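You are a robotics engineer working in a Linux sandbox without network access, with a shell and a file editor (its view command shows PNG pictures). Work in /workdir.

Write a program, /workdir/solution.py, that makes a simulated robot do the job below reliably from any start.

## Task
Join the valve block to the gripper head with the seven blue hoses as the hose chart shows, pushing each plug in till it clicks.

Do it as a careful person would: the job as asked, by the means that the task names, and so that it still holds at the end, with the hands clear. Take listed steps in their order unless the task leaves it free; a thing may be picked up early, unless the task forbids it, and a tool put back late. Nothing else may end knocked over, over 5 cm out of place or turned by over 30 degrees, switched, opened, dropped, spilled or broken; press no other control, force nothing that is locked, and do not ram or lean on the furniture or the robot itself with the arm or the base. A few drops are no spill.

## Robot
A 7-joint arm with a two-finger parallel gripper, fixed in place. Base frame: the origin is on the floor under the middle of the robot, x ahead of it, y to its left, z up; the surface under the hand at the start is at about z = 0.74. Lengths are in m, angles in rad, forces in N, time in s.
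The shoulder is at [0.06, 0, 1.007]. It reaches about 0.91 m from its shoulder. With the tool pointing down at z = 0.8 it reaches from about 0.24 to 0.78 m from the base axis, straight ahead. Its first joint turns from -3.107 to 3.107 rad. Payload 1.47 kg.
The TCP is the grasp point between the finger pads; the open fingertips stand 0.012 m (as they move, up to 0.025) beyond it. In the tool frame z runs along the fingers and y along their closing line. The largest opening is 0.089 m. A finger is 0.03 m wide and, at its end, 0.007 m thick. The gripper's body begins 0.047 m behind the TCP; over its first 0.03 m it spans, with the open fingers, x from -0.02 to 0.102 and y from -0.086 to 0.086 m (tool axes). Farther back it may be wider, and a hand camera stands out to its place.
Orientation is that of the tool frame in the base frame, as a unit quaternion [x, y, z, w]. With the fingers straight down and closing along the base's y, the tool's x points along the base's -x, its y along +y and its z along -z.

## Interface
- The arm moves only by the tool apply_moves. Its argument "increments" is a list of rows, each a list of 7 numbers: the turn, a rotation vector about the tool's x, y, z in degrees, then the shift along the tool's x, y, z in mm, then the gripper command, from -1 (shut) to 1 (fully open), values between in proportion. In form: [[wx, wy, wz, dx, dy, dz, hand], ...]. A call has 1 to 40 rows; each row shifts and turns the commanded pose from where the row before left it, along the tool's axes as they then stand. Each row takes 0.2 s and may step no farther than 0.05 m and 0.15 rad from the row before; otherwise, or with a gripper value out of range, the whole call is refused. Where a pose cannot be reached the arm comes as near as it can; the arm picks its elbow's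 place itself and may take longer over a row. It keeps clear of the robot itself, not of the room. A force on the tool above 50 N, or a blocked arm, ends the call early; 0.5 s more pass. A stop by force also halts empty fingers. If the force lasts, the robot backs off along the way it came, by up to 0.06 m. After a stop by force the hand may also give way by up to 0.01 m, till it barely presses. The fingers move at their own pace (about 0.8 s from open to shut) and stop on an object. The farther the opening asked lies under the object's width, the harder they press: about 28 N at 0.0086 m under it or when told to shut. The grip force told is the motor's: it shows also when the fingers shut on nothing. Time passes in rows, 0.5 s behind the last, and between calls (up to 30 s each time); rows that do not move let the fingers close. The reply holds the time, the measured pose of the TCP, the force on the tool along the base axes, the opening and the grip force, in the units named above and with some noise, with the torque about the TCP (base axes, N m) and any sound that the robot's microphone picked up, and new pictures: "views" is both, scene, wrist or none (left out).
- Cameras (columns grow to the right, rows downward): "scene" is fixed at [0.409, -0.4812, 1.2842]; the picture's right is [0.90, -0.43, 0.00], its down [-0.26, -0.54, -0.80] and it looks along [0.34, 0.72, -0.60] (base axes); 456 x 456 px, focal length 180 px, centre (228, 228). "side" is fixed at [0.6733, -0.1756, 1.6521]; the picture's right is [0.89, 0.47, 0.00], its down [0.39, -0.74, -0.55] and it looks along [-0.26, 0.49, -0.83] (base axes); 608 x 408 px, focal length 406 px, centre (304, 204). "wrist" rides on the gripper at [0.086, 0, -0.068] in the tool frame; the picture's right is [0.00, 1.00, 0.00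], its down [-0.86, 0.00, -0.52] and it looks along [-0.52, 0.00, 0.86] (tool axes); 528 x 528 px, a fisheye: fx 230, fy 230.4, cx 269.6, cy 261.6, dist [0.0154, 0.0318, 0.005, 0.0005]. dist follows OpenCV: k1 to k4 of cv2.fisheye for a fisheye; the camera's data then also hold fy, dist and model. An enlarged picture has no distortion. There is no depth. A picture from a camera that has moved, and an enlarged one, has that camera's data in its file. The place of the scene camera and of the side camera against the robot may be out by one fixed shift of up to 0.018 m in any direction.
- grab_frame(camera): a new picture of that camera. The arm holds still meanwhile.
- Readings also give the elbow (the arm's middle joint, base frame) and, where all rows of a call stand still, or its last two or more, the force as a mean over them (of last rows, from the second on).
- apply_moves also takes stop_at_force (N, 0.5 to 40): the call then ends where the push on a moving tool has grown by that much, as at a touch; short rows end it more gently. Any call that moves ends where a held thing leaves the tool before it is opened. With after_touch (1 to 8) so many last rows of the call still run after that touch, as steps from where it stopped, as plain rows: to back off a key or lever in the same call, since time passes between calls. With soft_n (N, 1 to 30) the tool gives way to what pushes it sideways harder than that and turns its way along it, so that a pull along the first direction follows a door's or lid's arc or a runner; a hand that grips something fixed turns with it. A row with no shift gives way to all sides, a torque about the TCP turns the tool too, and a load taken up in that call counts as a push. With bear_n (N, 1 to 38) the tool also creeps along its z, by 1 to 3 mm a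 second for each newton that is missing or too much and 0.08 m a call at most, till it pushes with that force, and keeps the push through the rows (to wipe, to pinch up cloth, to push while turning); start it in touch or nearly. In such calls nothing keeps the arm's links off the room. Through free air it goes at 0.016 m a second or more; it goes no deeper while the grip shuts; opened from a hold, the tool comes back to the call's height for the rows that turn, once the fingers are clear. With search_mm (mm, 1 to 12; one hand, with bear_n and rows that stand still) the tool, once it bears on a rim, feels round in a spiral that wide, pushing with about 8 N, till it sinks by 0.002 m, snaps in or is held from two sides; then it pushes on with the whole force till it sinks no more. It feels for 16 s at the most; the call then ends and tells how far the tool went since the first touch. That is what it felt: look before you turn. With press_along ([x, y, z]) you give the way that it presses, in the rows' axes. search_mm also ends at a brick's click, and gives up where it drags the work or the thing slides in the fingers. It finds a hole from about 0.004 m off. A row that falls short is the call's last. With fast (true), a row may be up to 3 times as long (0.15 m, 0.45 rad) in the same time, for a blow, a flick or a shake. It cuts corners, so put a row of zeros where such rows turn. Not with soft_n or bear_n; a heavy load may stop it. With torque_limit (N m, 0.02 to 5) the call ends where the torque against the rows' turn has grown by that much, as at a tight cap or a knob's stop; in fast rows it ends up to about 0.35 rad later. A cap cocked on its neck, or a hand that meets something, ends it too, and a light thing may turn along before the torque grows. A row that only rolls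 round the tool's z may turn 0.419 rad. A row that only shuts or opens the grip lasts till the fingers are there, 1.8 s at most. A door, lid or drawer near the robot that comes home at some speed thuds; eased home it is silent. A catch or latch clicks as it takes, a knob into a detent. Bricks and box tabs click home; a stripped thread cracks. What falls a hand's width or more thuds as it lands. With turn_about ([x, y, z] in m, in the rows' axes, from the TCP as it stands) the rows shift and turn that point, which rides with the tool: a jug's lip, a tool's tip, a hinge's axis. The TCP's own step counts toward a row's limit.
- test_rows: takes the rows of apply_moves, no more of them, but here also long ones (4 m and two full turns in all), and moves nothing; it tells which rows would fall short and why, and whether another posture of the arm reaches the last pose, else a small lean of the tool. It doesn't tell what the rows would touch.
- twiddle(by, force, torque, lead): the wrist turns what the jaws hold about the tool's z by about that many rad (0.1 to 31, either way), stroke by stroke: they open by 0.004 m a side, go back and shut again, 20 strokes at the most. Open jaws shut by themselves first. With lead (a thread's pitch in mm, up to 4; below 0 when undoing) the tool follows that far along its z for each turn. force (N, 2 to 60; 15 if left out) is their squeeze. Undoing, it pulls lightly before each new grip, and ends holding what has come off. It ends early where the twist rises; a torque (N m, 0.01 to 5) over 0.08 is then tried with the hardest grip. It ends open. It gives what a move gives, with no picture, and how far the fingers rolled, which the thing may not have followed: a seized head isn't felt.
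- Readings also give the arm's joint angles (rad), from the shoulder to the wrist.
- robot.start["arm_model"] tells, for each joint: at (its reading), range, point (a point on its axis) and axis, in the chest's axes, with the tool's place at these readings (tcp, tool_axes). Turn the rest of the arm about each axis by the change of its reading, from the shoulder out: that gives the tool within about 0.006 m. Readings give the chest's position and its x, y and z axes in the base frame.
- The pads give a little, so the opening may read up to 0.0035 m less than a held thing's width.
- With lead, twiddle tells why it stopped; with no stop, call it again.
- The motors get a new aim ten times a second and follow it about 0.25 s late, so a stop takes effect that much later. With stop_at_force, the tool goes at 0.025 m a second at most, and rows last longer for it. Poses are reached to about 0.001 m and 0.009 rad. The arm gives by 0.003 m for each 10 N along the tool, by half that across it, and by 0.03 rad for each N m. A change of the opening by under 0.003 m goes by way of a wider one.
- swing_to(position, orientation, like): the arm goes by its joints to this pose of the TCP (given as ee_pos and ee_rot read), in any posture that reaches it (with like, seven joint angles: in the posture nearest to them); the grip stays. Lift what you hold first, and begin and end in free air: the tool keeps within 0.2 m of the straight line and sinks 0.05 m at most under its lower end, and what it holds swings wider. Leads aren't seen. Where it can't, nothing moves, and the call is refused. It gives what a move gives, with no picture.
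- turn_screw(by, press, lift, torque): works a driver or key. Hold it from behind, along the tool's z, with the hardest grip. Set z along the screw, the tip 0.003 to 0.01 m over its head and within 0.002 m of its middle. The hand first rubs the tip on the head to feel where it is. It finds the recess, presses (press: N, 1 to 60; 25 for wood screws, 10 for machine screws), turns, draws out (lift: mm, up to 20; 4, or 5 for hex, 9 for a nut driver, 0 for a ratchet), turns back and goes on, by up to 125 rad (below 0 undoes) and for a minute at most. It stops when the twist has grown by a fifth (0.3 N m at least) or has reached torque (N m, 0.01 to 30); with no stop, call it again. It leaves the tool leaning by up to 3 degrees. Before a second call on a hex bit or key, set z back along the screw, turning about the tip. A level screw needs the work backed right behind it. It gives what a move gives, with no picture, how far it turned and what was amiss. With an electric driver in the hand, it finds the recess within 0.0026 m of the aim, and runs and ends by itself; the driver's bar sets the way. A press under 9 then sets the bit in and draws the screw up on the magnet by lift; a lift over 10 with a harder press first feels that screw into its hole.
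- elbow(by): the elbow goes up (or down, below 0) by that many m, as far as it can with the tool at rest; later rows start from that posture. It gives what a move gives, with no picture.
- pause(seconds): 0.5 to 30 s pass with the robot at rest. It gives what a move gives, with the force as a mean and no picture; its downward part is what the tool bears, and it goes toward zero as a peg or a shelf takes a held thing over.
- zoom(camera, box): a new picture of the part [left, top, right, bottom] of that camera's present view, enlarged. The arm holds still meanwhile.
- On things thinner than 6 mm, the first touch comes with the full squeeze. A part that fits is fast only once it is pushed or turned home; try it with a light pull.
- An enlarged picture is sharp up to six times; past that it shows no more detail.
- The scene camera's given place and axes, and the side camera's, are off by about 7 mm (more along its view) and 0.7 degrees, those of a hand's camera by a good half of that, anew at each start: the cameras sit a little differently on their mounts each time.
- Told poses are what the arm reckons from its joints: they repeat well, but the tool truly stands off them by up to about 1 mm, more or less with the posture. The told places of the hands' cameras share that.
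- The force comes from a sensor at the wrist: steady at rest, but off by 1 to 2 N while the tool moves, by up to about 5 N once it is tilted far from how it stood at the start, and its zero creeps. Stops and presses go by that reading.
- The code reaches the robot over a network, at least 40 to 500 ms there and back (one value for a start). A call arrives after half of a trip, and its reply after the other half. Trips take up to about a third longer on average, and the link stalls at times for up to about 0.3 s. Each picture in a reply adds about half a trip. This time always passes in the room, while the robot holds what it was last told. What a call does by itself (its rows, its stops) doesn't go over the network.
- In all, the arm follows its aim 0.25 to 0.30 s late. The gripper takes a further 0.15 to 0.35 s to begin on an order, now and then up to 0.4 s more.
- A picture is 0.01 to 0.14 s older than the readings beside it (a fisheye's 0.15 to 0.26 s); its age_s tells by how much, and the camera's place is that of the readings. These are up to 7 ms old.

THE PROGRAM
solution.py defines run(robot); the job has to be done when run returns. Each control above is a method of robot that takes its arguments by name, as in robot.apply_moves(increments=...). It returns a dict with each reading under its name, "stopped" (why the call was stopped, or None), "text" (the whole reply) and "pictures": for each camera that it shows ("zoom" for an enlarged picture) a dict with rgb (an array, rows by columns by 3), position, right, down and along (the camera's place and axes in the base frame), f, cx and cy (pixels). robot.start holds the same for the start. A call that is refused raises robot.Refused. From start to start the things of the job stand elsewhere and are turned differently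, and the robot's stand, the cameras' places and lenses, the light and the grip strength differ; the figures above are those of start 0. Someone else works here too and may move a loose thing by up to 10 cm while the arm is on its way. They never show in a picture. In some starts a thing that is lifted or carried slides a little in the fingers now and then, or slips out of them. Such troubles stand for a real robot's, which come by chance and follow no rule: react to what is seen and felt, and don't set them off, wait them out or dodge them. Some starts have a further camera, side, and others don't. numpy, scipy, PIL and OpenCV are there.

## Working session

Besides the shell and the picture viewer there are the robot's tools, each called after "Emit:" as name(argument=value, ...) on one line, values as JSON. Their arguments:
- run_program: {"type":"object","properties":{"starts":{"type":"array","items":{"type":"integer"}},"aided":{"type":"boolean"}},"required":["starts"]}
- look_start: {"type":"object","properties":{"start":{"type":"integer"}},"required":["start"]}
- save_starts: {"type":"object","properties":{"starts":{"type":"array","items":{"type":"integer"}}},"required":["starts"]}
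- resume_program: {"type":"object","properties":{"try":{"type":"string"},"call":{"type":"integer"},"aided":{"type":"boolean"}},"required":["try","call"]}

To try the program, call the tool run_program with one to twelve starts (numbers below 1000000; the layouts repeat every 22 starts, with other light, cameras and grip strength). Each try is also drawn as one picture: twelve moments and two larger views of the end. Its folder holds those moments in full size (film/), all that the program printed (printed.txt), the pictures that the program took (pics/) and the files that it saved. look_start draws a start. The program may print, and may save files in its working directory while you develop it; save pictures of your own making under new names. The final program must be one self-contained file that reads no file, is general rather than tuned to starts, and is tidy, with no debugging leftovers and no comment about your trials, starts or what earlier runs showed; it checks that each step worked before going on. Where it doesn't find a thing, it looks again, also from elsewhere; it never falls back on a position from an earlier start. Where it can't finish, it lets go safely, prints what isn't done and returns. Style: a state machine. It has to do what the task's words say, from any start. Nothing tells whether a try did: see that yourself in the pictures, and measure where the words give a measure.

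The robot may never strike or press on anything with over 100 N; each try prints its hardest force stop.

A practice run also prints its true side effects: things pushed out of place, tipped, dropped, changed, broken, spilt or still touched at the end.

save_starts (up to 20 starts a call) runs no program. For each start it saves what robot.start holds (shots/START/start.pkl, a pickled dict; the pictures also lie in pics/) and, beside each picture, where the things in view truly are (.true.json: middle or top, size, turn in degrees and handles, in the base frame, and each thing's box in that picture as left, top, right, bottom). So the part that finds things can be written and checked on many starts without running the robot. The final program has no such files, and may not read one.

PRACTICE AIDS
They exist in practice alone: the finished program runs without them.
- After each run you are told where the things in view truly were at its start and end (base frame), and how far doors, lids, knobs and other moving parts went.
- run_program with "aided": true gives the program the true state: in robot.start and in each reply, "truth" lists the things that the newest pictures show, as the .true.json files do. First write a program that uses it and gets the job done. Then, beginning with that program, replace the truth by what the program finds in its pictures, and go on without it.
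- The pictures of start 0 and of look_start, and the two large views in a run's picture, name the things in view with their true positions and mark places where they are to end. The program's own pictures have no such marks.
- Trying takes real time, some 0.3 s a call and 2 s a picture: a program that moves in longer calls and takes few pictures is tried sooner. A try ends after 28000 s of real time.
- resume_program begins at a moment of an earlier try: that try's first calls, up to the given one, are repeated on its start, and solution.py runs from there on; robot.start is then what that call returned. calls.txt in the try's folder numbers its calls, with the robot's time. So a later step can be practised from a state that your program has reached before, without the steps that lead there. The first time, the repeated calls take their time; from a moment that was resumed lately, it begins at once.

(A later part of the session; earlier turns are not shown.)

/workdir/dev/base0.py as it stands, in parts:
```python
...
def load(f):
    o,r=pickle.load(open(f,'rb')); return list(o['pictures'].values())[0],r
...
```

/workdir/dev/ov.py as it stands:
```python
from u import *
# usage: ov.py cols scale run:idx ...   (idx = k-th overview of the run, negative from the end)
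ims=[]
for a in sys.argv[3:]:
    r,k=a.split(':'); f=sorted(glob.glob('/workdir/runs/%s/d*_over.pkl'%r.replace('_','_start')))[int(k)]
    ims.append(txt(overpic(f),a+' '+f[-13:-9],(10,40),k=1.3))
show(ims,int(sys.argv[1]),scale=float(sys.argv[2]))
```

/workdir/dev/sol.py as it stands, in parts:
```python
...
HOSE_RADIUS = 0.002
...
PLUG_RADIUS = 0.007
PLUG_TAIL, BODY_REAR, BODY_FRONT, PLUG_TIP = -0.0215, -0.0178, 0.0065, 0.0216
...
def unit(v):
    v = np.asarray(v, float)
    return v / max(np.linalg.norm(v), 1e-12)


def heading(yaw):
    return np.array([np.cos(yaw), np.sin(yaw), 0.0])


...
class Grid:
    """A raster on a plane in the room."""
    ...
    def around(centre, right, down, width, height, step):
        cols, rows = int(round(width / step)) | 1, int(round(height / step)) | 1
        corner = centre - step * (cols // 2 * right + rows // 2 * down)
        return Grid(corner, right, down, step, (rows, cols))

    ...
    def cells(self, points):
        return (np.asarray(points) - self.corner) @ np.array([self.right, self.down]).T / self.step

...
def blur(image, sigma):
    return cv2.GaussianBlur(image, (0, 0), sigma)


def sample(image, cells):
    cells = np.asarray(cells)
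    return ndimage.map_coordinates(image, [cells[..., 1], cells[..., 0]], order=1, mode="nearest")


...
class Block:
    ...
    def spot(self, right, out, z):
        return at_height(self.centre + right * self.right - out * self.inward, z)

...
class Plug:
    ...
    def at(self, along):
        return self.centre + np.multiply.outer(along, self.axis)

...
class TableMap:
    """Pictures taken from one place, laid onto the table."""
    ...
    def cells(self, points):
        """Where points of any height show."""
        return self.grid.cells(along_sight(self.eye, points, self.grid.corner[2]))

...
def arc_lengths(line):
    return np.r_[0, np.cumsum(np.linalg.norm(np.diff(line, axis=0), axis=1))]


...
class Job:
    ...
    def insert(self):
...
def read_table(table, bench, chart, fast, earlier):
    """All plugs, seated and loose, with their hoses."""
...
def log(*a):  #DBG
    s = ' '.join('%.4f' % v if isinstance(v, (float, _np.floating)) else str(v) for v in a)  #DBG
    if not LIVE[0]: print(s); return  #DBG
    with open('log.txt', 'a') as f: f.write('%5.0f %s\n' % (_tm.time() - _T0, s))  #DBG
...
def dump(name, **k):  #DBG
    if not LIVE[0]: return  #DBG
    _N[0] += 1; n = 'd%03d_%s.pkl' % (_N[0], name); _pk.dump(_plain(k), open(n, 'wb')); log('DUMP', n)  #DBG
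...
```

```bash
cd /workdir/dev; grep -m8 HOSE ../runs/032_start129/log.txt; grep -m8 HOSE ../runs/032_start173/log.txt; python3 ov.py 1 0.8 032_129:0 032_173:0 >/dev/null; cat ../src/p5_hoses.py | sed -n '1,228p'
```

```text
   68   HOSE (-0.145 0.194   80) (0.381 0.093  -78) len 0.348 cost 20.4 sure 0.1 alone 0.1
   68   HOSE (-0.232 0.034   95) (0.314 0.034  -94) len 0.507 cost 0.1 sure 12.1 alone 12.1
   68   HOSE (-0.369 0.262   89) (0.178 0.274  -92) len 0.508 cost 0.3 sure 5.7 alone 5.7
   68   HOSE (-0.367 0.063   92) (0.007 0.274  171) len 0.509 cost 0.1 sure 8.1 alone 8.1
   68   HOSE (0.179 0.111  -89) (-0.369 0.127   92) len 0.509 cost 0.0 sure 12.2 alone 12.2
   68   HOSE (-0.237 0.252   91) (0.310 0.247  -91) len 0.508 cost 0.9 sure 4.5 alone 4.5
   68   HOSE (0.317 0.211 -102) ? len 0.380 cost 1.6 sure 0.9 alone 0.9
  172   HOSE (-0.146 0.202   79) (0.332 0.151  -24) len 0.509 cost 0.0 sure 17.3 alone 17.5
   75   HOSE (-0.238 0.253   91) (0.309 0.247  -90) len 0.508 cost 0.5 sure 8.0 alone 8.0
   75   HOSE (-0.369 0.263   89) (0.178 0.275  -92) len 0.509 cost 0.2 sure 8.4 alone 8.4
   75   HOSE (-0.233 0.035   95) (0.313 0.034  -95) len 0.507 cost 0.0 sure 14.3 alone 14.3
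   75   HOSE (-0.146 0.195   80) (0.380 0.093  -78) len 0.150 cost 20.4 sure 1.4 alone 1.4
   75   HOSE (-0.368 0.064   92) (0.007 0.274  172) len 0.509 cost 0.5 sure 7.3 alone 7.3
   75   HOSE (-0.370 0.128   92) (0.178 0.111  -89) len 0.509 cost 0.0 sure 14.3 alone 14.3
   75   HOSE (0.316 0.211 -102) (-0.039 0.318  154) len 0.407 cost 3.2 sure 1.4 alone 1.4
  165   HOSE (-0.250 0.208  100) (-0.368 0.063   93) len 0.507 cost 0.0 sure 22.6 alone 17.0
# --------------------------------------------------------------------------- the hoses

def arc_lengths(line):
    return np.r_[0, np.cumsum(np.linalg.norm(np.diff(line, axis=0), axis=1))]


def along_line(line, distances):
    lengths = arc_lengths(line)
    return np.stack([np.interp(distances, lengths, column) for column in line.T], axis=-1)


def find_strands(table, plugs):
    """The gleam along each hose, as lines of cells.  It breaks off under another hose."""
    light = table.image[..., 1] + table.image[..., 2]
    light = blur(light, 1.1)
    xx, xy, yy = (-cv2.Sobel(light, -1, *order) for order in ((2, 0), (1, 1), (0, 2)))
    inside = cv2.erode(table.blue, np.ones((2, 2)))
    for plug in plugs:
        collar = table.cells(plug.at(BODY_REAR)).astype(int).tolist()
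        cv2.circle(inside, collar, int(PLUG_RADIUS / table.grid.step), 0, -1)
    gleam = (0.5 * (xx + yy) + np.hypot(0.5 * (xx - yy), xy)) * inside
    usual = np.percentile(gleam[inside > 0.9], 85)
    curvature = np.dstack([xx, 2 * xy, yy]) * (inside / usual)[..., None]
    owner = np.zeros(gleam.shape, np.int32)
    asides = np.linspace(-1.2, 1.2, 9)

    def follow(here, way):
        line = []
        while len(line) < 600:
            normal = np.array([-way[1], way[0]])
            spots = here + 2 * way + np.outer(asides, normal)
            across = cv2.remap(curvature, np.float32([spots, spots + way]), None, cv2.INTER_LINEAR)
            across = across.mean(axis=0) @ [normal[0] ** 2, normal[0] * normal[1], normal[1] ** 2]
            best = np.argmax(across - 0.08 * asides ** 2)
            if across[best] < 0.2 or owner[int(spots[best, 1]), int(spots[best, 0])]:
                break
            way, here = unit(way + 0.17 * (spots[best] - here)), spots[best]
            line.append(here)
        return line

    rows, cols = np.nonzero((gleam > 0.4 * usual) & (gleam == cv2.dilate(gleam, np.ones((3, 3)))))
    strands = []
    for k in np.argsort(-gleam[rows, cols]):
        row, col = rows[k], cols[k]
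        if owner[row, col]:
            continue
        seed = np.array([col, row], float)
        way = heading(0.5 * np.arctan2(-2 * xy[row, col], yy[row, col] - xx[row, col]))[:2]
        line = np.array(follow(seed, -way)[::-1] + [seed] + follow(seed, way))
        if len(line) >= 8:
            cv2.polylines(owner, [line.astype(np.int32)], False, 1, 2)
            strands.append(line)
    # Where one strand runs into another, leave open which of them goes on.
    tips = np.array([line[end] for line in strands for end in (0, -1)])
    pieces = []
    for k, line in enumerate(strands):
        near = cKDTree(np.delete(tips, [2 * k, 2 * k + 1], axis=0)).query(line)[0] < 3
        labels, count = ndimage.label(~ndimage.binary_dilation(near))
        pieces += [line[labels == label + 1] for label in range(count)]
    return [ndimage.gaussian_filter1d(line, 1, axis=0, mode="nearest")[1:-1]
            for line in pieces if len(line) >= 8]


def bridge(start, start_way, end, end_way, count):
    """Smooth curves between ends that point at each other."""
    t = np.linspace(0, 1, count).reshape((-1,) + (1,) * np.ndim(start))
    gap = np.linalg.norm(end - start, axis=-1, keepdims=True)
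    return (start + (end - start) * t * t * (3 - 2 * t)
            + gap * t * (1 - t) * (start_way * (1 - t) + end_way * t))


class Strands:
    """The strands, and how unlikely it is that one end goes on in another.  Strand k has
    the ends 2k and 2k + 1; the plugs' ends follow."""

    def __init__(self, table, plugs):
        self.table = table
        self.lines = find_strands(table, plugs)
        self.lengths = np.array([arc_lengths(line)[-1] for line in self.lines]) * table.grid.step
        stubs = [way[:8][[0, -1]] for line in self.lines for way in (line, line[::-1])]
        self.first_plug = len(stubs)
        stubs += [table.cells(plug.at(np.array([PLUG_TAIL, 0]))) for plug in plugs]
        self.tips = np.array([stub[0] for stub in stubs])
        self.ways = np.array([unit(stub[0] - stub[1]) for stub in stubs])
        stopping = np.r_[np.repeat(np.clip(200 * self.lengths, 1, 6), 2), np.full(len(plugs), 7)]
        stopping[:self.first_plug][table.beyond_edge(table.grid.points(self.tips[:self.first_plug]))] = 2
        odds = np.exp(-self.gap_costs()) + np.diag(np.exp(-2 * stopping))
        share = np.ones(len(odds))
        for _ in range(300):              # each end has just one partner
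            share = np.sqrt(share / (odds @ share))
        self.costs = -np.log(np.maximum(odds * np.outer(share, share), 1e-30))

    def gap_costs(self):
        step = self.table.grid.step
        a, b = cKDTree(self.tips).query_pairs(0.12 / step, output_type="ndarray").T
        chord = (self.tips[b] - self.tips[a]) * step
        gap = np.linalg.norm(chord, axis=1)
        middle = self.ways[a] - self.ways[b]
        middle /= np.linalg.norm(middle, axis=1, keepdims=True) + 1e-9
        ahead = (chord * middle).sum(axis=1)
        aside_squared = gap ** 2 - np.clip(ahead + 0.002, 0, abs(ahead)) ** 2
        turn = np.arccos(np.clip(-(self.ways[a] * self.ways[b]).sum(axis=1), -1, 1))
        at_plug = b >= self.first_plug
        turn_spread = 0.012 + 0.03 * at_plug + 2.0 * gap + 100 * gap ** 2
        aside_spread = 0.0004 ** 2 + 0.0018 ** 2 * at_plug + 0.003 * gap ** 2 + 0.15 * gap ** 3
        cover = np.maximum(self.table.blue, 0.8 * self.table.dark)
        curves = bridge(self.tips[a], self.ways[a], self.tips[b], self.ways[b], 20)
        cost = (6 * np.log1p((turn ** 2 / turn_spread + aside_squared / aside_spread) / 10)
                + 0.5 * np.log(turn_spread * aside_spread / 2e-9)
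                + 500 * gap * (1 - sample(cover, curves).mean(axis=0)))
        costs = np.full((len(self.tips),) * 2, np.inf)
        costs[a, b] = costs[b, a] = cost
        return costs

    def routes(self, start):
        """The likely ways on from an end: cost, length, and the ends passed in turn."""
        queue = [(0.0, 0.0, (start,))]
        for _ in range(1500):
            if not queue:
                return
            cost, length, passed = heapq.heappop(queue)
            for end in np.nonzero(self.costs[passed[-1]] < UNLIKELY - cost)[0].tolist():
                further = cost + self.costs[passed[-1], end]
                longer = length + math.dist(self.tips[end], self.tips[passed[-1]]) * self.table.grid.step
                if end == passed[-1] or (end >= self.first_plug and end != start):
                    yield further, longer, passed + (end,)
                elif end not in passed and longer + self.lengths[end // 2] < HOSE_LENGTH + 0.08:
                    heapq.heappush(queue, (further, longer + self.lengths[end // 2],
                                           passed + (end, end ^ 1)))

    def line(self, passed):
        """The cells along a route."""
        cells = []
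        for a, b in zip(passed[::2], passed[1::2]):
            if a != b:
                count = int(math.dist(self.tips[a], self.tips[b]) / 2) + 2
                cells += list(bridge(self.tips[a], self.ways[a], self.tips[b], self.ways[b], count))
            if b != passed[-1]:
                cells += list(self.lines[b // 2][::-1 if b % 2 else 1])
        return np.array(cells)


def hose_in_room(table, cells, ends):
    """The points of a traced hose: on the table, but rising to the plugs at its ends."""
    lengths = arc_lengths(cells) * table.grid.step
    z = np.full(len(cells), TABLE_Z + HOSE_RADIUS)
    for plug, distances in zip(ends, (lengths, lengths[-1] - lengths)):
        rise = plug.centre[2] - TABLE_Z - HOSE_RADIUS
        z += rise * np.cos(np.pi / 2 * np.minimum(distances / (0.37 * rise ** 0.25), 1)) ** 2
    return table.points(cells, z)


def pairing_margins(costs):
    """For each two plugs, by how much the best pairing that joins them is worse than the best
    of all.  A plug that is paired with itself has no partner in sight."""
    count = len(costs)

    @lru_cache(maxsize=None)
    def best(rest):
        if not rest:
            return 0.0
        first = min(rest)
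        return min(costs[first, other] + best(rest - {first, other}) for other in rest)

    everyone = frozenset(range(count))
    return np.array([[costs[a, b] + best(everyone - {a, b}) - best(everyone)
                      for b in range(count)] for a in range(count)])


def remembered_costs(plugs, earlier):
    """What the last look says against each pairing: most plugs stay where they were."""
    if not earlier:
        return 0.0
    earlier = [plug for plug in earlier if not plug.hidden]
    ends = np.array([PLUG_TAIL, PLUG_TIP])
    moves = np.array([[min(np.square(plug.at(ends) - old.at(ends)).sum() / 0.03 ** 2, 6.0)
                       for old in earlier] for plug in plugs])
    margins = 0.35 * np.array([old.margins for old in earlier])
    one_end = (moves[:, :, None] + margins).min(axis=1)
    costs = (one_end[:, None] + moves).min(axis=2)
    np.fill_diagonal(costs, 3.0)
    return costs


def join_broken_lines(costs, lines):
    """Two lines that break off, as at a sharp bend, may be one hose if their lengths suit."""
    for a, b in itertools.combinations([a for a, b in lines if a == b], 2):
        line = np.vstack([lines[a, a], lines[b, b][::-1]])
        cost = costs[a, a] + costs[b, b] + 150 * max(0.0, arc_lengths(line)[-1] - HOSE_LENGTH - 0.01)
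        if cost < costs[a, b]:
            costs[a, b] = costs[b, a] = cost
            lines[a, b], lines[b, a] = line, line[::-1]


def trace_hoses(table, plugs, expected):
    """Gives each plug its hose, the plug at the other end, and how sure that is.  expected holds
    the pairings' costs as they were known before this look."""
    strands = Strands(table, plugs)
    costs = np.full((len(plugs),) * 2, 1.7 * UNLIKELY)
    np.fill_diagonal(costs, 1.5 * UNLIKELY)
    lines = {}
    for a, plug in enumerate(plugs):
        for cost, length, passed in sorted(strands.routes(strands.first_plug + a))[:80]:
            b = passed[-1] - strands.first_plug if passed[-1] >= strands.first_plug else a
            if length < 0.05 or cost > costs[a, b]:
                continue
            line = hose_in_room(table, strands.line(passed), [plug] if a == b else [plug, plugs[b]])
            excess = arc_lengths(line)[-1] - HOSE_LENGTH
            if a == b or table.beyond_edge(plug.centre) or table.beyond_edge(plugs[b].centre):
                cost += 10 * abs(excess)
                excess = max(excess, 0)
            spread = 0.004 + 0.003 * (plug.port is not None) + 0.003 * (plugs[b].port is not None)
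            cost += 3 * np.log1p((excess / spread) ** 2 / 6)
            if cost < costs[a, b]:
                costs[a, b] = costs[b, a] = cost
                lines[b, a], lines[a, b] = line[::-1], line
    join_broken_lines(costs, lines)
    if len(plugs) == 2 * PORTS:           # no plug is out of sight
        costs += 0.5 * UNLIKELY * np.eye(len(plugs))
    margins = pairing_margins(costs + expected)
    for a, plug in enumerate(plugs):
        b = np.argmin(margins[a])
        stub = plug.at(np.linspace(PLUG_TAIL, PLUG_TAIL - 0.04, 40))
        plug.hose = raised_over_plugs(table, lines.get((a, b), lines.get((a, a), stub)), plugs)
        plug.mate = plugs[b] if b != a else None
        plug.margins = margins[a]
        plug.cost = costs[a, b]  #DBG
    for p, m in zip(plugs, pairing_margins(costs)): p.alone = np.sort(m)[1] if np.argmin(m) == np.argmin(p.margins) else -m[np.argmin(p.margins)]  #DBG
```

View /workdir/tmp/a.png

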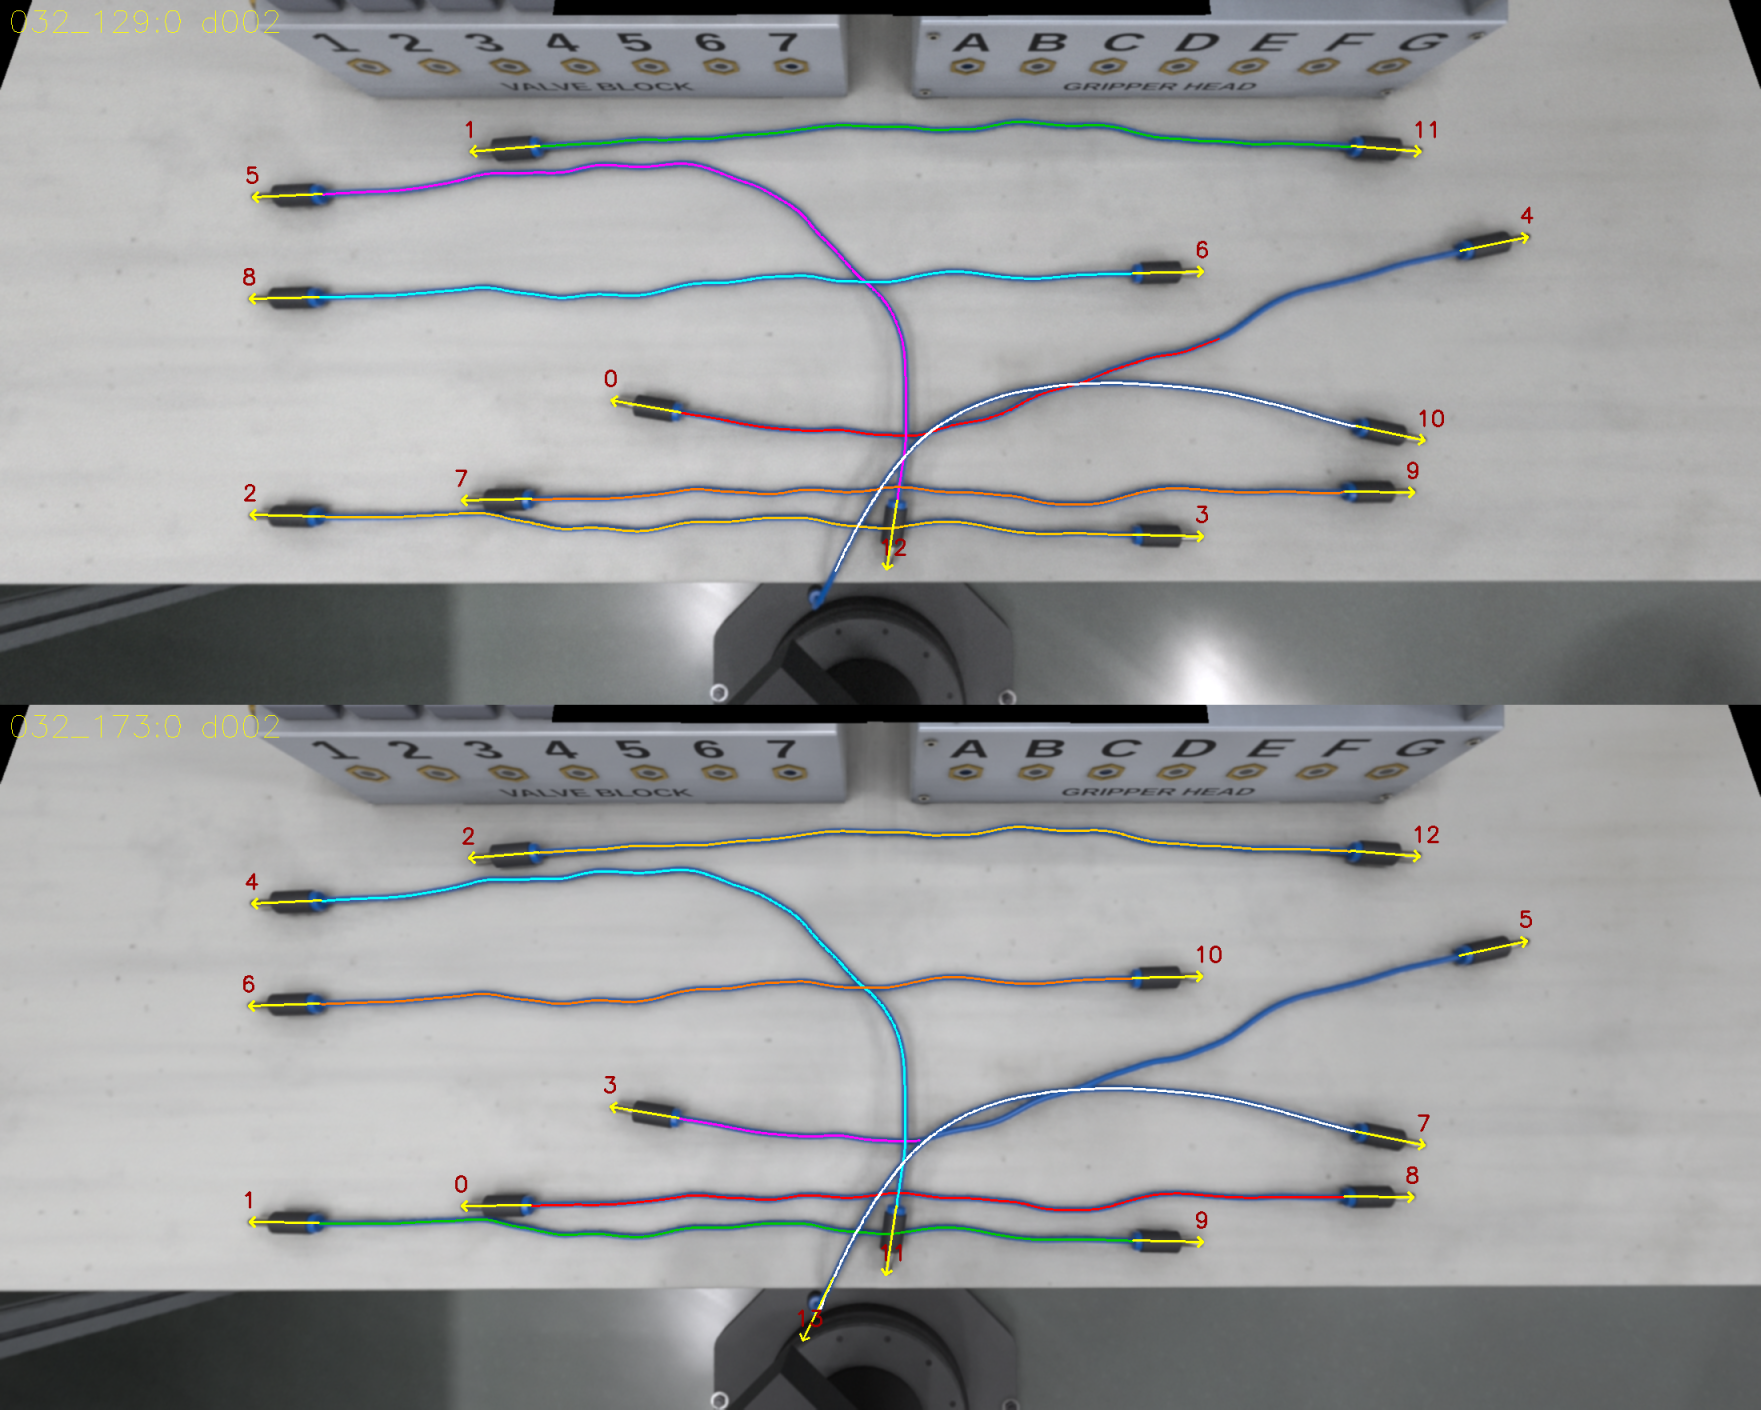

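```bash
cd /workdir; cat src/p4_table.py; cat dev/u.py; for d in runs/0{18,19,20,27,30,32}_*; do awk -v d=$d '/HOSE/{n++; l=$(NF-6)+0; c=$(NF-4)+0; if (l<0.47||c>15) b++} END{if (b>1) printf "%s:%d/%d ", substr(d,6),b,n}' $d/log.txt; done; du -sh runs; df -h . | tail -1; nproc
```

```text
# --------------------------------------------------------------------------- the table

def ramp(values, low, high):
    return np.clip((values - low) / (high - low), 0, 1).astype(np.float32)


class TableMap:
    """Pictures taken from one place, laid onto the table."""

    def __init__(self, views, grid):
        self.views, self.grid, self.eye = views, grid, views[0].pose.p
        image, self.seen = mosaic(views, grid)
        colours = image[::4, ::4][self.seen[::4, ::4]]
        light = colours[colours[:, 1] >= np.percentile(colours[:, 1], 50)]
        self.image = blur(image / np.median(light, axis=0), 0.7)
        red, blue = self.image[..., 0], self.image[..., 2]
        self.blue = ramp((blue - red) / (blue + red + 0.15), 0.1, 0.3) * self.seen
        self.dark = ramp(blue, 0.7, 0.45) * (1 - self.blue) * self.seen
        # The table's near edge is the strongest fall of brightness in the near third, hoses aside.
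        rows, cols = grid.shape
        levels = ndimage.grey_closing(np.median(self.image[:, cols // 5:-cols // 5, 1], axis=1), 41)
        shown = np.median(self.seen[:, cols // 5:-cols // 5], axis=1) > 0.5
        falls = ((levels[:-8] - levels[8:]) * shown[8:])[2 * rows // 3:]
        self.edge = grid.points([cols // 2, 2 * rows // 3 + 4 + np.argmax(falls)])

    def beyond_edge(self, point):
        return (point - self.edge) @ self.grid.down > -0.005

    def cells(self, points):
        """Where points of any height show."""
        return self.grid.cells(along_sight(self.eye, points, self.grid.corner[2]))

    def points(self, cells, z):
        return along_sight(self.eye, self.grid.points(cells), z)

    def best_view(self, point):
        return max(self.views, key=lambda view: view.margin(view.pixels(point)))

    def likeness(self, cells, ways):
        """How much the cells look like a blue collar with a hose behind and a dark body ahead."""
        sideways = ways[..., ::-1] * [-1, 1]

        def share(layer, alongs, asides):
            spots = [np.float32(cells + (along * ways + aside * sideways) / self.grid.step)
                     for along in alongs for aside in asides]
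            return np.mean([cv2.remap(layer, spot, None, cv2.INTER_LINEAR) for spot in spots], axis=0)

        collar = share(self.blue, (-0.0007, 0.0007), (-0.0044, -0.003, 0.003, 0.0044))
        hose = share(self.blue, (-0.007, -0.011, -0.015), (-0.001, 0.001))
        beside = share(self.blue, (0,), (-0.008, 0.008)) + share(self.blue, (-0.009,), (-0.004, 0.004))
        body = share(self.dark + 0.3 * self.blue, np.linspace(0.006, 0.022, 5), (-0.0055, 0, 0.0055))
        return (collar + hose + 1.5 * body - 0.3 * beside) / 3.5

    def shows(self, plug):
        """How clearly a plug is to be seen just there, from 0 to 1."""
        collar, tip = self.cells(plug.at(np.array([-0.02, 0.0])) + 0.002 * UP)
        around = np.mgrid[-6:7, -6:7].T
        return self.likeness(collar + around, unit(tip - collar)).max()

    def plugs(self):
        """Every plug that shows, as if it lay on the table; the surest first."""
        radius = int(0.005 / self.grid.step)
        near_dark = cv2.dilate(blur(self.dark, 0.5 * radius), np.ones((5 * radius,) * 2)) > 0.5
        cells = 2.0 * np.argwhere(((self.blue > 0.8) & near_dark)[::2, ::2])[:30000, ::-1]
        if not len(cells):
            return []
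        ways = np.array([heading(turn)[:2] for turn in np.radians(np.arange(0, 360, 6))])
        likeness = self.likeness(cells[:, None], ways)
        score = likeness.max(axis=1)
        found = []
        self.dbg = []  #DBG
        for _ in range(40):
            best = np.argmax(score)
            if score[best] < 0.65:
                break
            way = ways[np.argmax(likeness[best])] @ [self.grid.right, self.grid.down]
            collar = self.points(cells[best], TABLE_Z + PLUG_RADIUS + 0.002) - 0.002 * UP
            plug, share = fit_plug([self.best_view(collar)], Plug(collar + 0.02 * way, yaw_of(way)),
                                   (0.005, 0.005, 0.0001, 0.3, 0.005), (0.003, 0.0015, 0.001))
            plug.dbg = (round(float(score[best]), 2), round(share, 2)); self.dbg.append(plug)  #DBG
            found.append((score[best] + 0.5 * share, plug))
            score[np.linalg.norm(cells - cells[best], axis=1) < 1.5 * radius] = 0
        plugs = []
        for quality, plug in sorted(found, key=lambda entry: -entry[0]):
            if quality > 0.98 and all(math.dist(plug.at(-0.005), other.at(-0.005)) > 0.01
                                     for other in plugs):
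                plugs.append(plug)
        return plugs
import sys,pickle,glob,json,time
sys.path.insert(0,'/workdir/dev')
import sol
from sol import *
from mont import mont
CH=[2,0,1,5,3,6,4]
def _un(o):
    if isinstance(o,(list,tuple)): return type(o)(_un(v) for v in o)
    if isinstance(o,dict):
        d={k:_un(v) for k,v in o.items() if k!='__c'}
        if '__c' in o:
            c=getattr(sol,o['__c']); x=c.__new__(c); x.__dict__.update(d); return x
        return d
    return o
def ld(f): return _un(pickle.load(open(sorted(glob.glob(f))[-1],'rb')))
def old(f,mount=None):
    o,r=pickle.load(open(f,'rb')); return View(list(o['pictures'].values())[0],np.zeros(6) if mount is None else mount)
def u8(i):
    i=np.clip(i,0,255).astype(np.uint8)
    return np.ascontiguousarray(i[:,:,::-1]) if i.ndim==3 else np.dstack([i]*3)
def show(ims,cols=1,f='/workdir/tmp/a.png',scale=1):
    m=mont(ims,cols)
    if scale!=1: m=cv2.resize(m,None,fx=scale,fy=scale,interpolation=cv2.INTER_AREA if scale<1 else cv2.INTER_NEAREST)
    cv2.imwrite(f,m)
def txt(im,s,p=(3,14),c=(0,255,255),k=0.5): cv2.putText(im,str(s),(int(p[0]),int(p[1])),0,k,c,1); return im
def rd(s): return sorted(glob.glob('/workdir/runs/008_start%d'%s)+glob.glob('/workdir/runs/009_start%d'%s)+glob.glob('/workdir/runs/010_start%d'%s))[-1]
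def drawfit(view,plug,k=1):
    im=u8(view.rgb)
    if k!=1: im=cv2.resize(im,None,fx=k,fy=k,interpolation=cv2.INTER_CUBIC)
    for part,local,normals in plug_outline(view,plug):
        for p in view.pixels(plug.frame.to_room(local)):
            p=(p+0.5)*k-0.5
            cv2.circle(im,(int(round(p[0])),int(round(p[1]))),1,{'body':(0,0,255),'collar':(0,255,255),'nipple':(0,255,0)}[part],-1)
    return im
def tmap(d):
    b=d['bench']; return TableMap(d['views'],Grid.around(b.spot(0,0.16,TABLE_Z+0.003),b.right,-b.inward,1.1,0.44,0.0005))
def drawmap(m,ps=(),paths=()):
    im=u8(m.image*190)
    cols=[(0,0,255),(0,200,0),(0,200,255),(255,0,255),(255,255,0),(0,120,255),(255,255,255),(0,0,0)]
    for k,p in enumerate(paths):
        if p is not None: cv2.polylines(im,[np.round(p).astype(np.int32)],False,cols[k%8],2)
    for k,p in enumerate(ps):
        a,b=m.cells(p.at(np.array([-0.0215,0.0215]))).astype(int).tolist()
        cv2.arrowedLine(im,a,b,(0,255,255),2); cv2.putText(im,str(k),(b[0]-10,b[1]-18),0,0.9,(0,0,160),2)
    return im
def overpic(f):
    d=ld(f); m=tmap(d); ps=read_table(m,d['bench'],CH,d['bench'].filled,[])
    return drawmap(m,ps,[m.cells(p.hose) for k,p in enumerate(ps) if p.mate is None or ps.index(p.mate)>k])
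def fakejob(d):
    j=Job.__new__(Job); j.bench=Bench(*d['blocks']) if 'blocks' in d else d['bench']; j.chart=[2,0,1,5,3,6,4]; j.table=tmap(d); j.tried=[]; j.looks=1; j.plugs=read_table(j.table,j.bench,CH,j.bench.filled,[]); j.fast=set(j.bench.filled); return j
018_start44:8/177 018_start47:11/163 018_start48:2/141 018_start63:75/359 019_start45:2/133 019_start50:2/182 019_start52:2/168 019_start55:2/154 019_start57:17/156 019_start61:6/140 019_start85:7/195 019_start86:2/147 020_start107:3/168 020_start108:4/154 020_start71:2/161 020_start78:2/182 020_start87:7/168 027_start1027:3/133 027_start993:2/168 027_start996:2/182 027_start999:3/147 030_start2015:9/147 030_start2021:4/226 032_start129:19/253 032_start151:4/220 032_start173:31/351 032_start195:6/221 032_start2021:3/213 25G	runs
/dev/vda        252G   27G   55G  34% /
2
```

```bash
cd /workdir/dev; cp -r ../src ../tmp/src_032b; cp sol.py sol_old.py; python3 - <<'E'
from ed import sub
s=open('/workdir/src/p5_hoses.py').read()
a=s.index('def find_strands'); b=s.index('    # Where one strand runs into another')
new='''def ridges(layer, inside, wanted):
    """The layer's ridges in the wanted part of the hoses' inside, as lines of cells."""
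    xx, xy, yy = (-cv2.Sobel(layer, -1, *order) for order in ((2, 0), (1, 1), (0, 2)))
    crest = (0.5 * (xx + yy) + np.hypot(0.5 * (xx - yy), xy)) * inside
    usual = np.percentile(crest[inside > 0.9], 85)
    curvature = np.dstack([xx, 2 * xy, yy]) * (inside * wanted / usual)[..., None]
    owner = np.zeros(crest.shape, np.int32)
    asides = np.linspace(-1.2, 1.2, 9)

    def follow(here, way):
        line = []
        while len(line) < 600:
            normal = np.array([-way[1], way[0]])
            spots = here + 2 * way + np.outer(asides, normal)
            across = cv2.remap(curvature, np.float32([spots, spots + way]), None, cv2.INTER_LINEAR)
            across = across.mean(axis=0) @ [normal[0] ** 2, normal[0] * normal[1], normal[1] ** 2]
            best = np.argmax(across - 0.08 * asides ** 2)
            if across[best] < 0.2 or owner[int(spots[best, 1]), int(spots[best, 0])]:
                break
            way, here = unit(way + 0.17 * (spots[best] - here)), spots[best]
            line.append(here)
        return line

    rows, cols = np.nonzero(wanted & (crest > 0.4 * usual) & (crest == cv2.dilate(crest, np.ones((3, 3)))))
    lines = []
    for k in np.argsort(-crest[rows, cols]):
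        row, col = rows[k], cols[k]
        if owner[row, col]:
            continue
        seed = np.array([col, row], float)
        way = heading(0.5 * np.arctan2(-2 * xy[row, col], yy[row, col] - xx[row, col]))[:2]
        line = np.array(follow(seed, -way)[::-1] + [seed] + follow(seed, way))
        if len(line) >= 8:
            cv2.polylines(owner, [line.astype(np.int32)], False, 1, 2)
            lines.append(line)
    return lines


def find_strands(table, plugs):
    """The gleam along each hose, which breaks off under another hose; and where a hose has no
    gleam, its middle."""
    inside = cv2.erode(table.blue, np.ones((2, 2)))
    for plug in plugs:
        collar = table.cells(plug.at(BODY_REAR)).astype(int).tolist()
        cv2.circle(inside, collar, int(PLUG_RADIUS / table.grid.step), 0, -1)
    strands = ridges(blur(table.image[..., 1] + table.image[..., 2], 1.1), inside, table.seen)
    traced = cv2.polylines(np.zeros(inside.shape, np.uint8), [line.astype(np.int32) for line in strands],
                           False, 1, round(3 * HOSE_RADIUS / table.grid.step))
    strands += ridges(blur(table.blue, 3), inside, traced == 0)
'''
open('/workdir/src/p5_hoses.py','w').write(s[:a]+new+s[b:])
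E
cd ..; dev/build.sh lib; cat > dev/t40.py <<'E'
# tracer old vs new on overviews: bad ones + sample of good ones
import sys,glob,pickle,random,io,contextlib,importlib,time
sys.path.insert(0,'/workdir/dev')
import numpy as np, multiprocessing as mp
M=importlib.import_module(sys.argv[1])
def _un(o):
    if isinstance(o,(list,tuple)): return type(o)(_un(v) for v in o)
    if isinstance(o,dict):
        d={k:_un(v) for k,v in o.items() if k!='__c'}
        if '__c' in o:
            c=getattr(M,o['__c']); x=c.__new__(c); x.__dict__.update(d); return x
        return d
    return o
def files():
    bad,good=[],[]
    for d in sorted(sum([glob.glob('/workdir/runs/0%d_*'%k) for k in (18,19,20,27,30,32)],[])):
        cur=None;b={}
        for l in open(d+'/log.txt'):
            if 'DUMP' in l and '_over' in l: cur=d+'/'+l.split()[-1]; b[cur]=0
            if ' HOSE ' in l:
                w=l.split()
                if float(w[-7])<0.47 or float(w[-5])>12 or float(w[-1])<2: b[cur]=1
        ks=list(b)[:24]
        bad+=[k for k in ks if b[k]][:4]; good+=[k for k in ks if not b[k]]
    random.seed(1); return bad+random.sample(good,120)
def one(f):
    d=_un(pickle.load(open(f,'rb'))); b=d['bench']
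    with contextlib.redirect_stdout(io.StringIO()):
        m=M.TableMap(d['views'],M.Grid.around(b.spot(0,0.16,M.TABLE_Z+0.003),b.right,-b.inward,1.1,0.44,0.0005))
        ps=M.read_table(m,b,[2,0,1,5,3,6,4],b.filled,[])
    return f,[(ps.index(p.mate) if p.mate else -1,float(M.arc_lengths(p.hose)[-1]),float(getattr(p,'cost',0)),float(getattr(p,'alone',0)),p.hidden,p.port) for p in ps]
if __name__=='__main__':
    fs=files(); print(len(fs)); t=time.time()
    with mp.Pool(2) as p: r=p.map(one,fs,4)
    pickle.dump(dict(r),open('/workdir/tmp/tr_%s.pkl'%sys.argv[2],'wb')); print(time.time()-t)
E
cd dev; OMP_NUM_THREADS=1 python3 t40.py sol_old old; OMP_NUM_THREADS=1 python3 t40.py sol new
```

```text
built 2162
218
301.23592472076416
218
261.96444630622864
```

```bash
cd /workdir/dev; cat > t41.py <<'E'
import pickle,sys,numpy as np
A=pickle.load(open('/workdir/tmp/tr_%s.pkl'%sys.argv[1],'rb')); B=pickle.load(open('/workdir/tmp/tr_%s.pkl'%sys.argv[2],'rb'))
CH=[2,0,1,5,3,6,4]
def nm(f):
    import glob,os
    return f.split('/')[3].replace('start','')+':%d'%sorted(glob.glob(os.path.dirname(f)+'/d*_over.pkl')).index(f)
def st(r):
    v=[p for p in r if not p[4]]
    wrong=sum(1 for p in v if p[5] and p[5][0]==1 and not (p[0]>=0 and r[p[0]][5] and r[p[0]][5][0]==0 and CH[r[p[0]][5][1]]==p[5][1]))
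    return sum(p[1]<0.47 for p in v), min(p[3] for p in v), sum(p[2] for p in v)/2, wrong
for n,R in (('old',A),('new',B)):
    s=np.array([st(r) for r in R.values()]); print(n,'short',(s[:,0]>0).sum(),'alone<2',(s[:,1]<2).sum(),'<5',(s[:,1]<5).sum(),'mean alone %.2f cost %.2f'%(s[:,1].mean(),s[:,2].mean()),'wrong',(s[:,3]>0).sum())
for f in A:
    a,b=A[f],B[f]
    if [p[0] for p in a]!=[p[0] for p in b] or st(b)[0]>st(a)[0] or st(b)[1]<st(a)[1]-3:
        print(nm(f),'PAIR' if [p[0] for p in a]!=[p[0] for p in b] else '    ','%d %.1f %.1f w%d'%st(a),'->','%d %.1f %.1f w%d'%st(b))
E
python3 t41.py old new
```

```text
old short 75 alone<2 20 <5 38 mean alone 11.69 cost 8.92 wrong 5
new short 40 alone<2 16 <5 33 mean alone 13.44 cost 4.88 wrong 5
018_63:6      0 16.1 13.9 w0 -> 0 12.7 14.1 w0
019_57:0 PAIR 4 5.8 28.0 w0 -> 0 29.1 0.3 w0
019_57:1 PAIR 4 5.7 28.3 w0 -> 0 25.9 0.7 w0
019_57:2 PAIR 4 2.9 29.8 w0 -> 0 2.9 2.4 w0
019_57:3 PAIR 4 5.5 28.8 w0 -> 0 18.9 1.2 w0
032_129:1 PAIR 5 13.6 23.9 w0 -> 1 8.2 3.6 w0
032_129:3 PAIR 3 5.0 31.4 w0 -> 1 8.9 3.3 w0
032_151:2      1 12.5 2.7 w0 -> 1 8.2 3.2 w0
032_151:3      1 8.0 10.0 w0 -> 1 4.4 10.3 w0
032_173:0 PAIR 3 1.4 23.3 w0 -> 2 5.8 6.1 w0
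032_173:1 PAIR 5 15.6 22.1 w0 -> 1 14.1 0.7 w0
032_173:2 PAIR 3 0.0 8.7 w0 -> 2 0.0 8.2 w0
032_2021:3 PAIR 1 1.3 9.8 w0 -> 1 15.6 3.0 w0
```

```bash
cd /workdir/dev; cat >> t41.py <<'E'
if len(sys.argv)>3:
    print('; '.join(nm(f)+' %d %.1f %.1f w%d'%st(b) for f,b in B.items() if st(b)[0]>(len([p for p in b if not p[4]])<14) or st(b)[3] or st(b)[1]<2))
E
python3 t41.py new new x | tail -1; python3 ov.py 2 0.45 032_173:0 032_173:2 019_57:2 032_2021:1 > /dev/null
```

```text
018_47:2 0 20.9 2.7 w1; 018_59:17 0 0.7 4.1 w0; 018_59:18 0 0.9 4.2 w0; 019_45:12 4 8.2 31.5 w1; 019_50:4 1 0.9 27.8 w0; 019_50:19 2 1.6 29.4 w0; 019_52:20 4 4.4 33.0 w1; 019_55:8 2 3.6 25.3 w0; 019_60:16 0 1.4 6.5 w0; 019_60:17 0 0.4 7.4 w0; 019_60:18 0 1.9 5.1 w0; 019_60:19 0 1.9 7.0 w0; 019_85:11 1 2.7 30.4 w0; 019_86:17 4 5.2 32.6 w1; 020_107:7 0 1.7 1.9 w0; 020_71:6 4 4.4 32.4 w0; 020_78:3 4 4.5 36.5 w0; 020_81:18 0 0.1 4.1 w0; 027_1027:12 0 1.2 23.1 w0; 027_1027:15 5 3.6 34.6 w2; 027_1027:18 0 1.8 3.9 w0; 027_993:12 4 2.0 23.4 w0; 027_996:13 4 6.2 37.7 w0; 030_2013:18 0 1.6 4.5 w0; 032_173:0 2 5.8 6.1 w0; 032_173:2 2 0.0 8.2 w0; 032_173:3 2 0.0 7.8 w0
```

View /workdir/tmp/a.png

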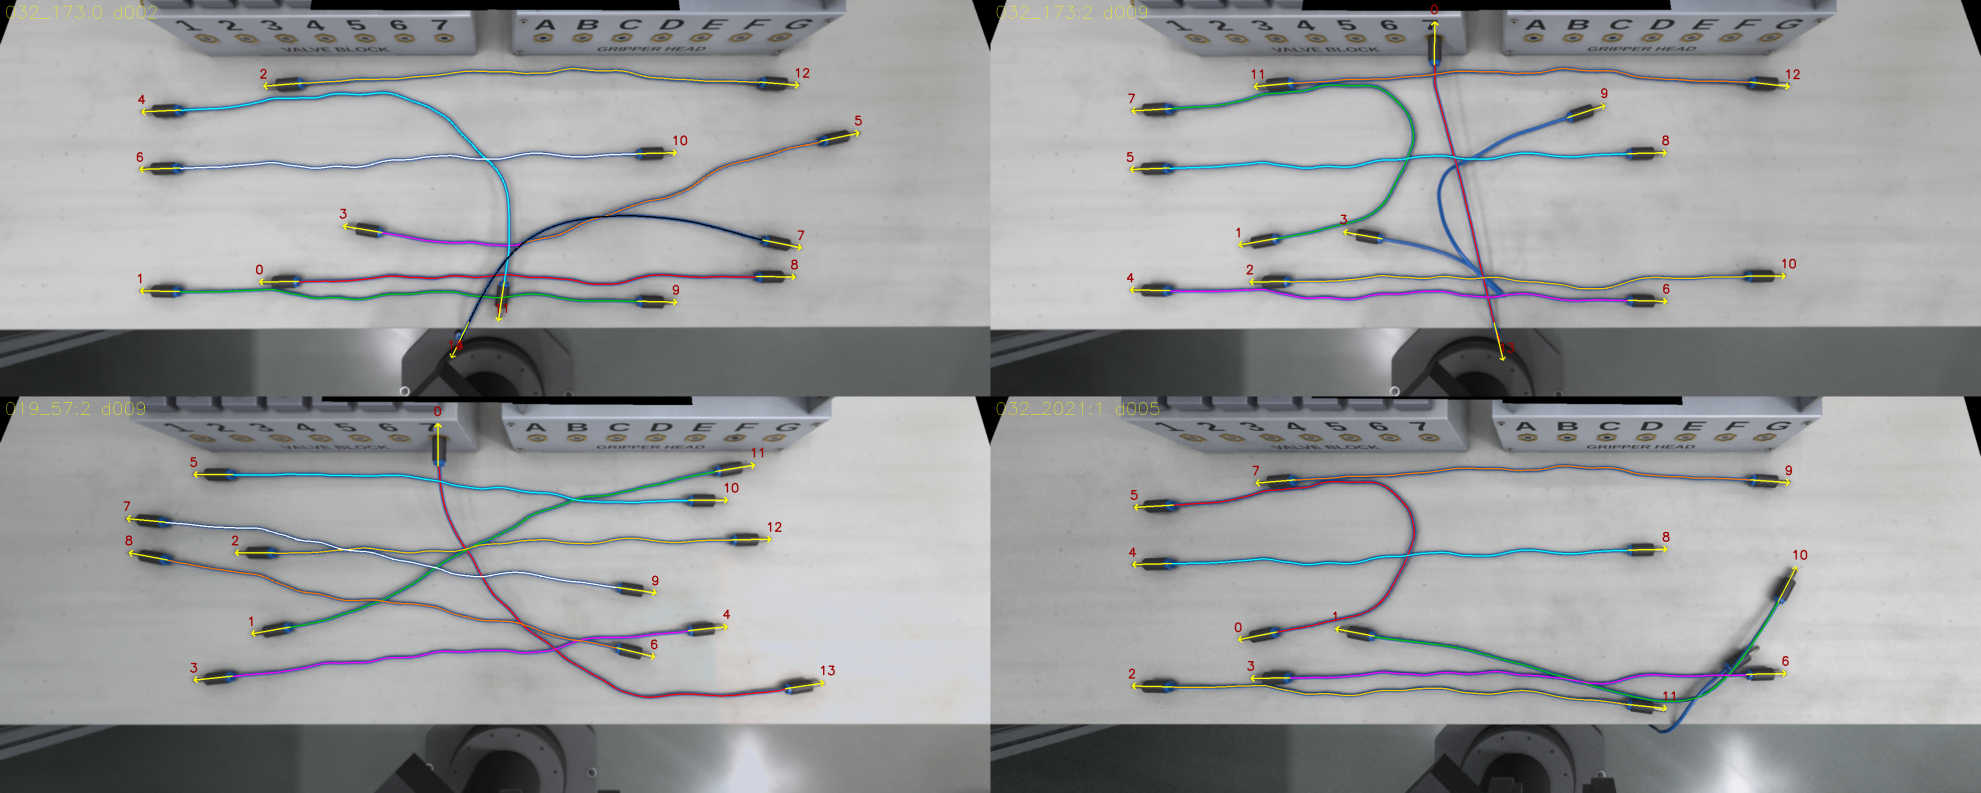

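```bash
cd /workdir/dev; python3 ov.py 2 0.45 019_45:12 019_52:20 020_71:6 020_78:3 027_993:12 027_996:13 027_1027:15 019_86:17 > /dev/null
```

```text
(no output)
```

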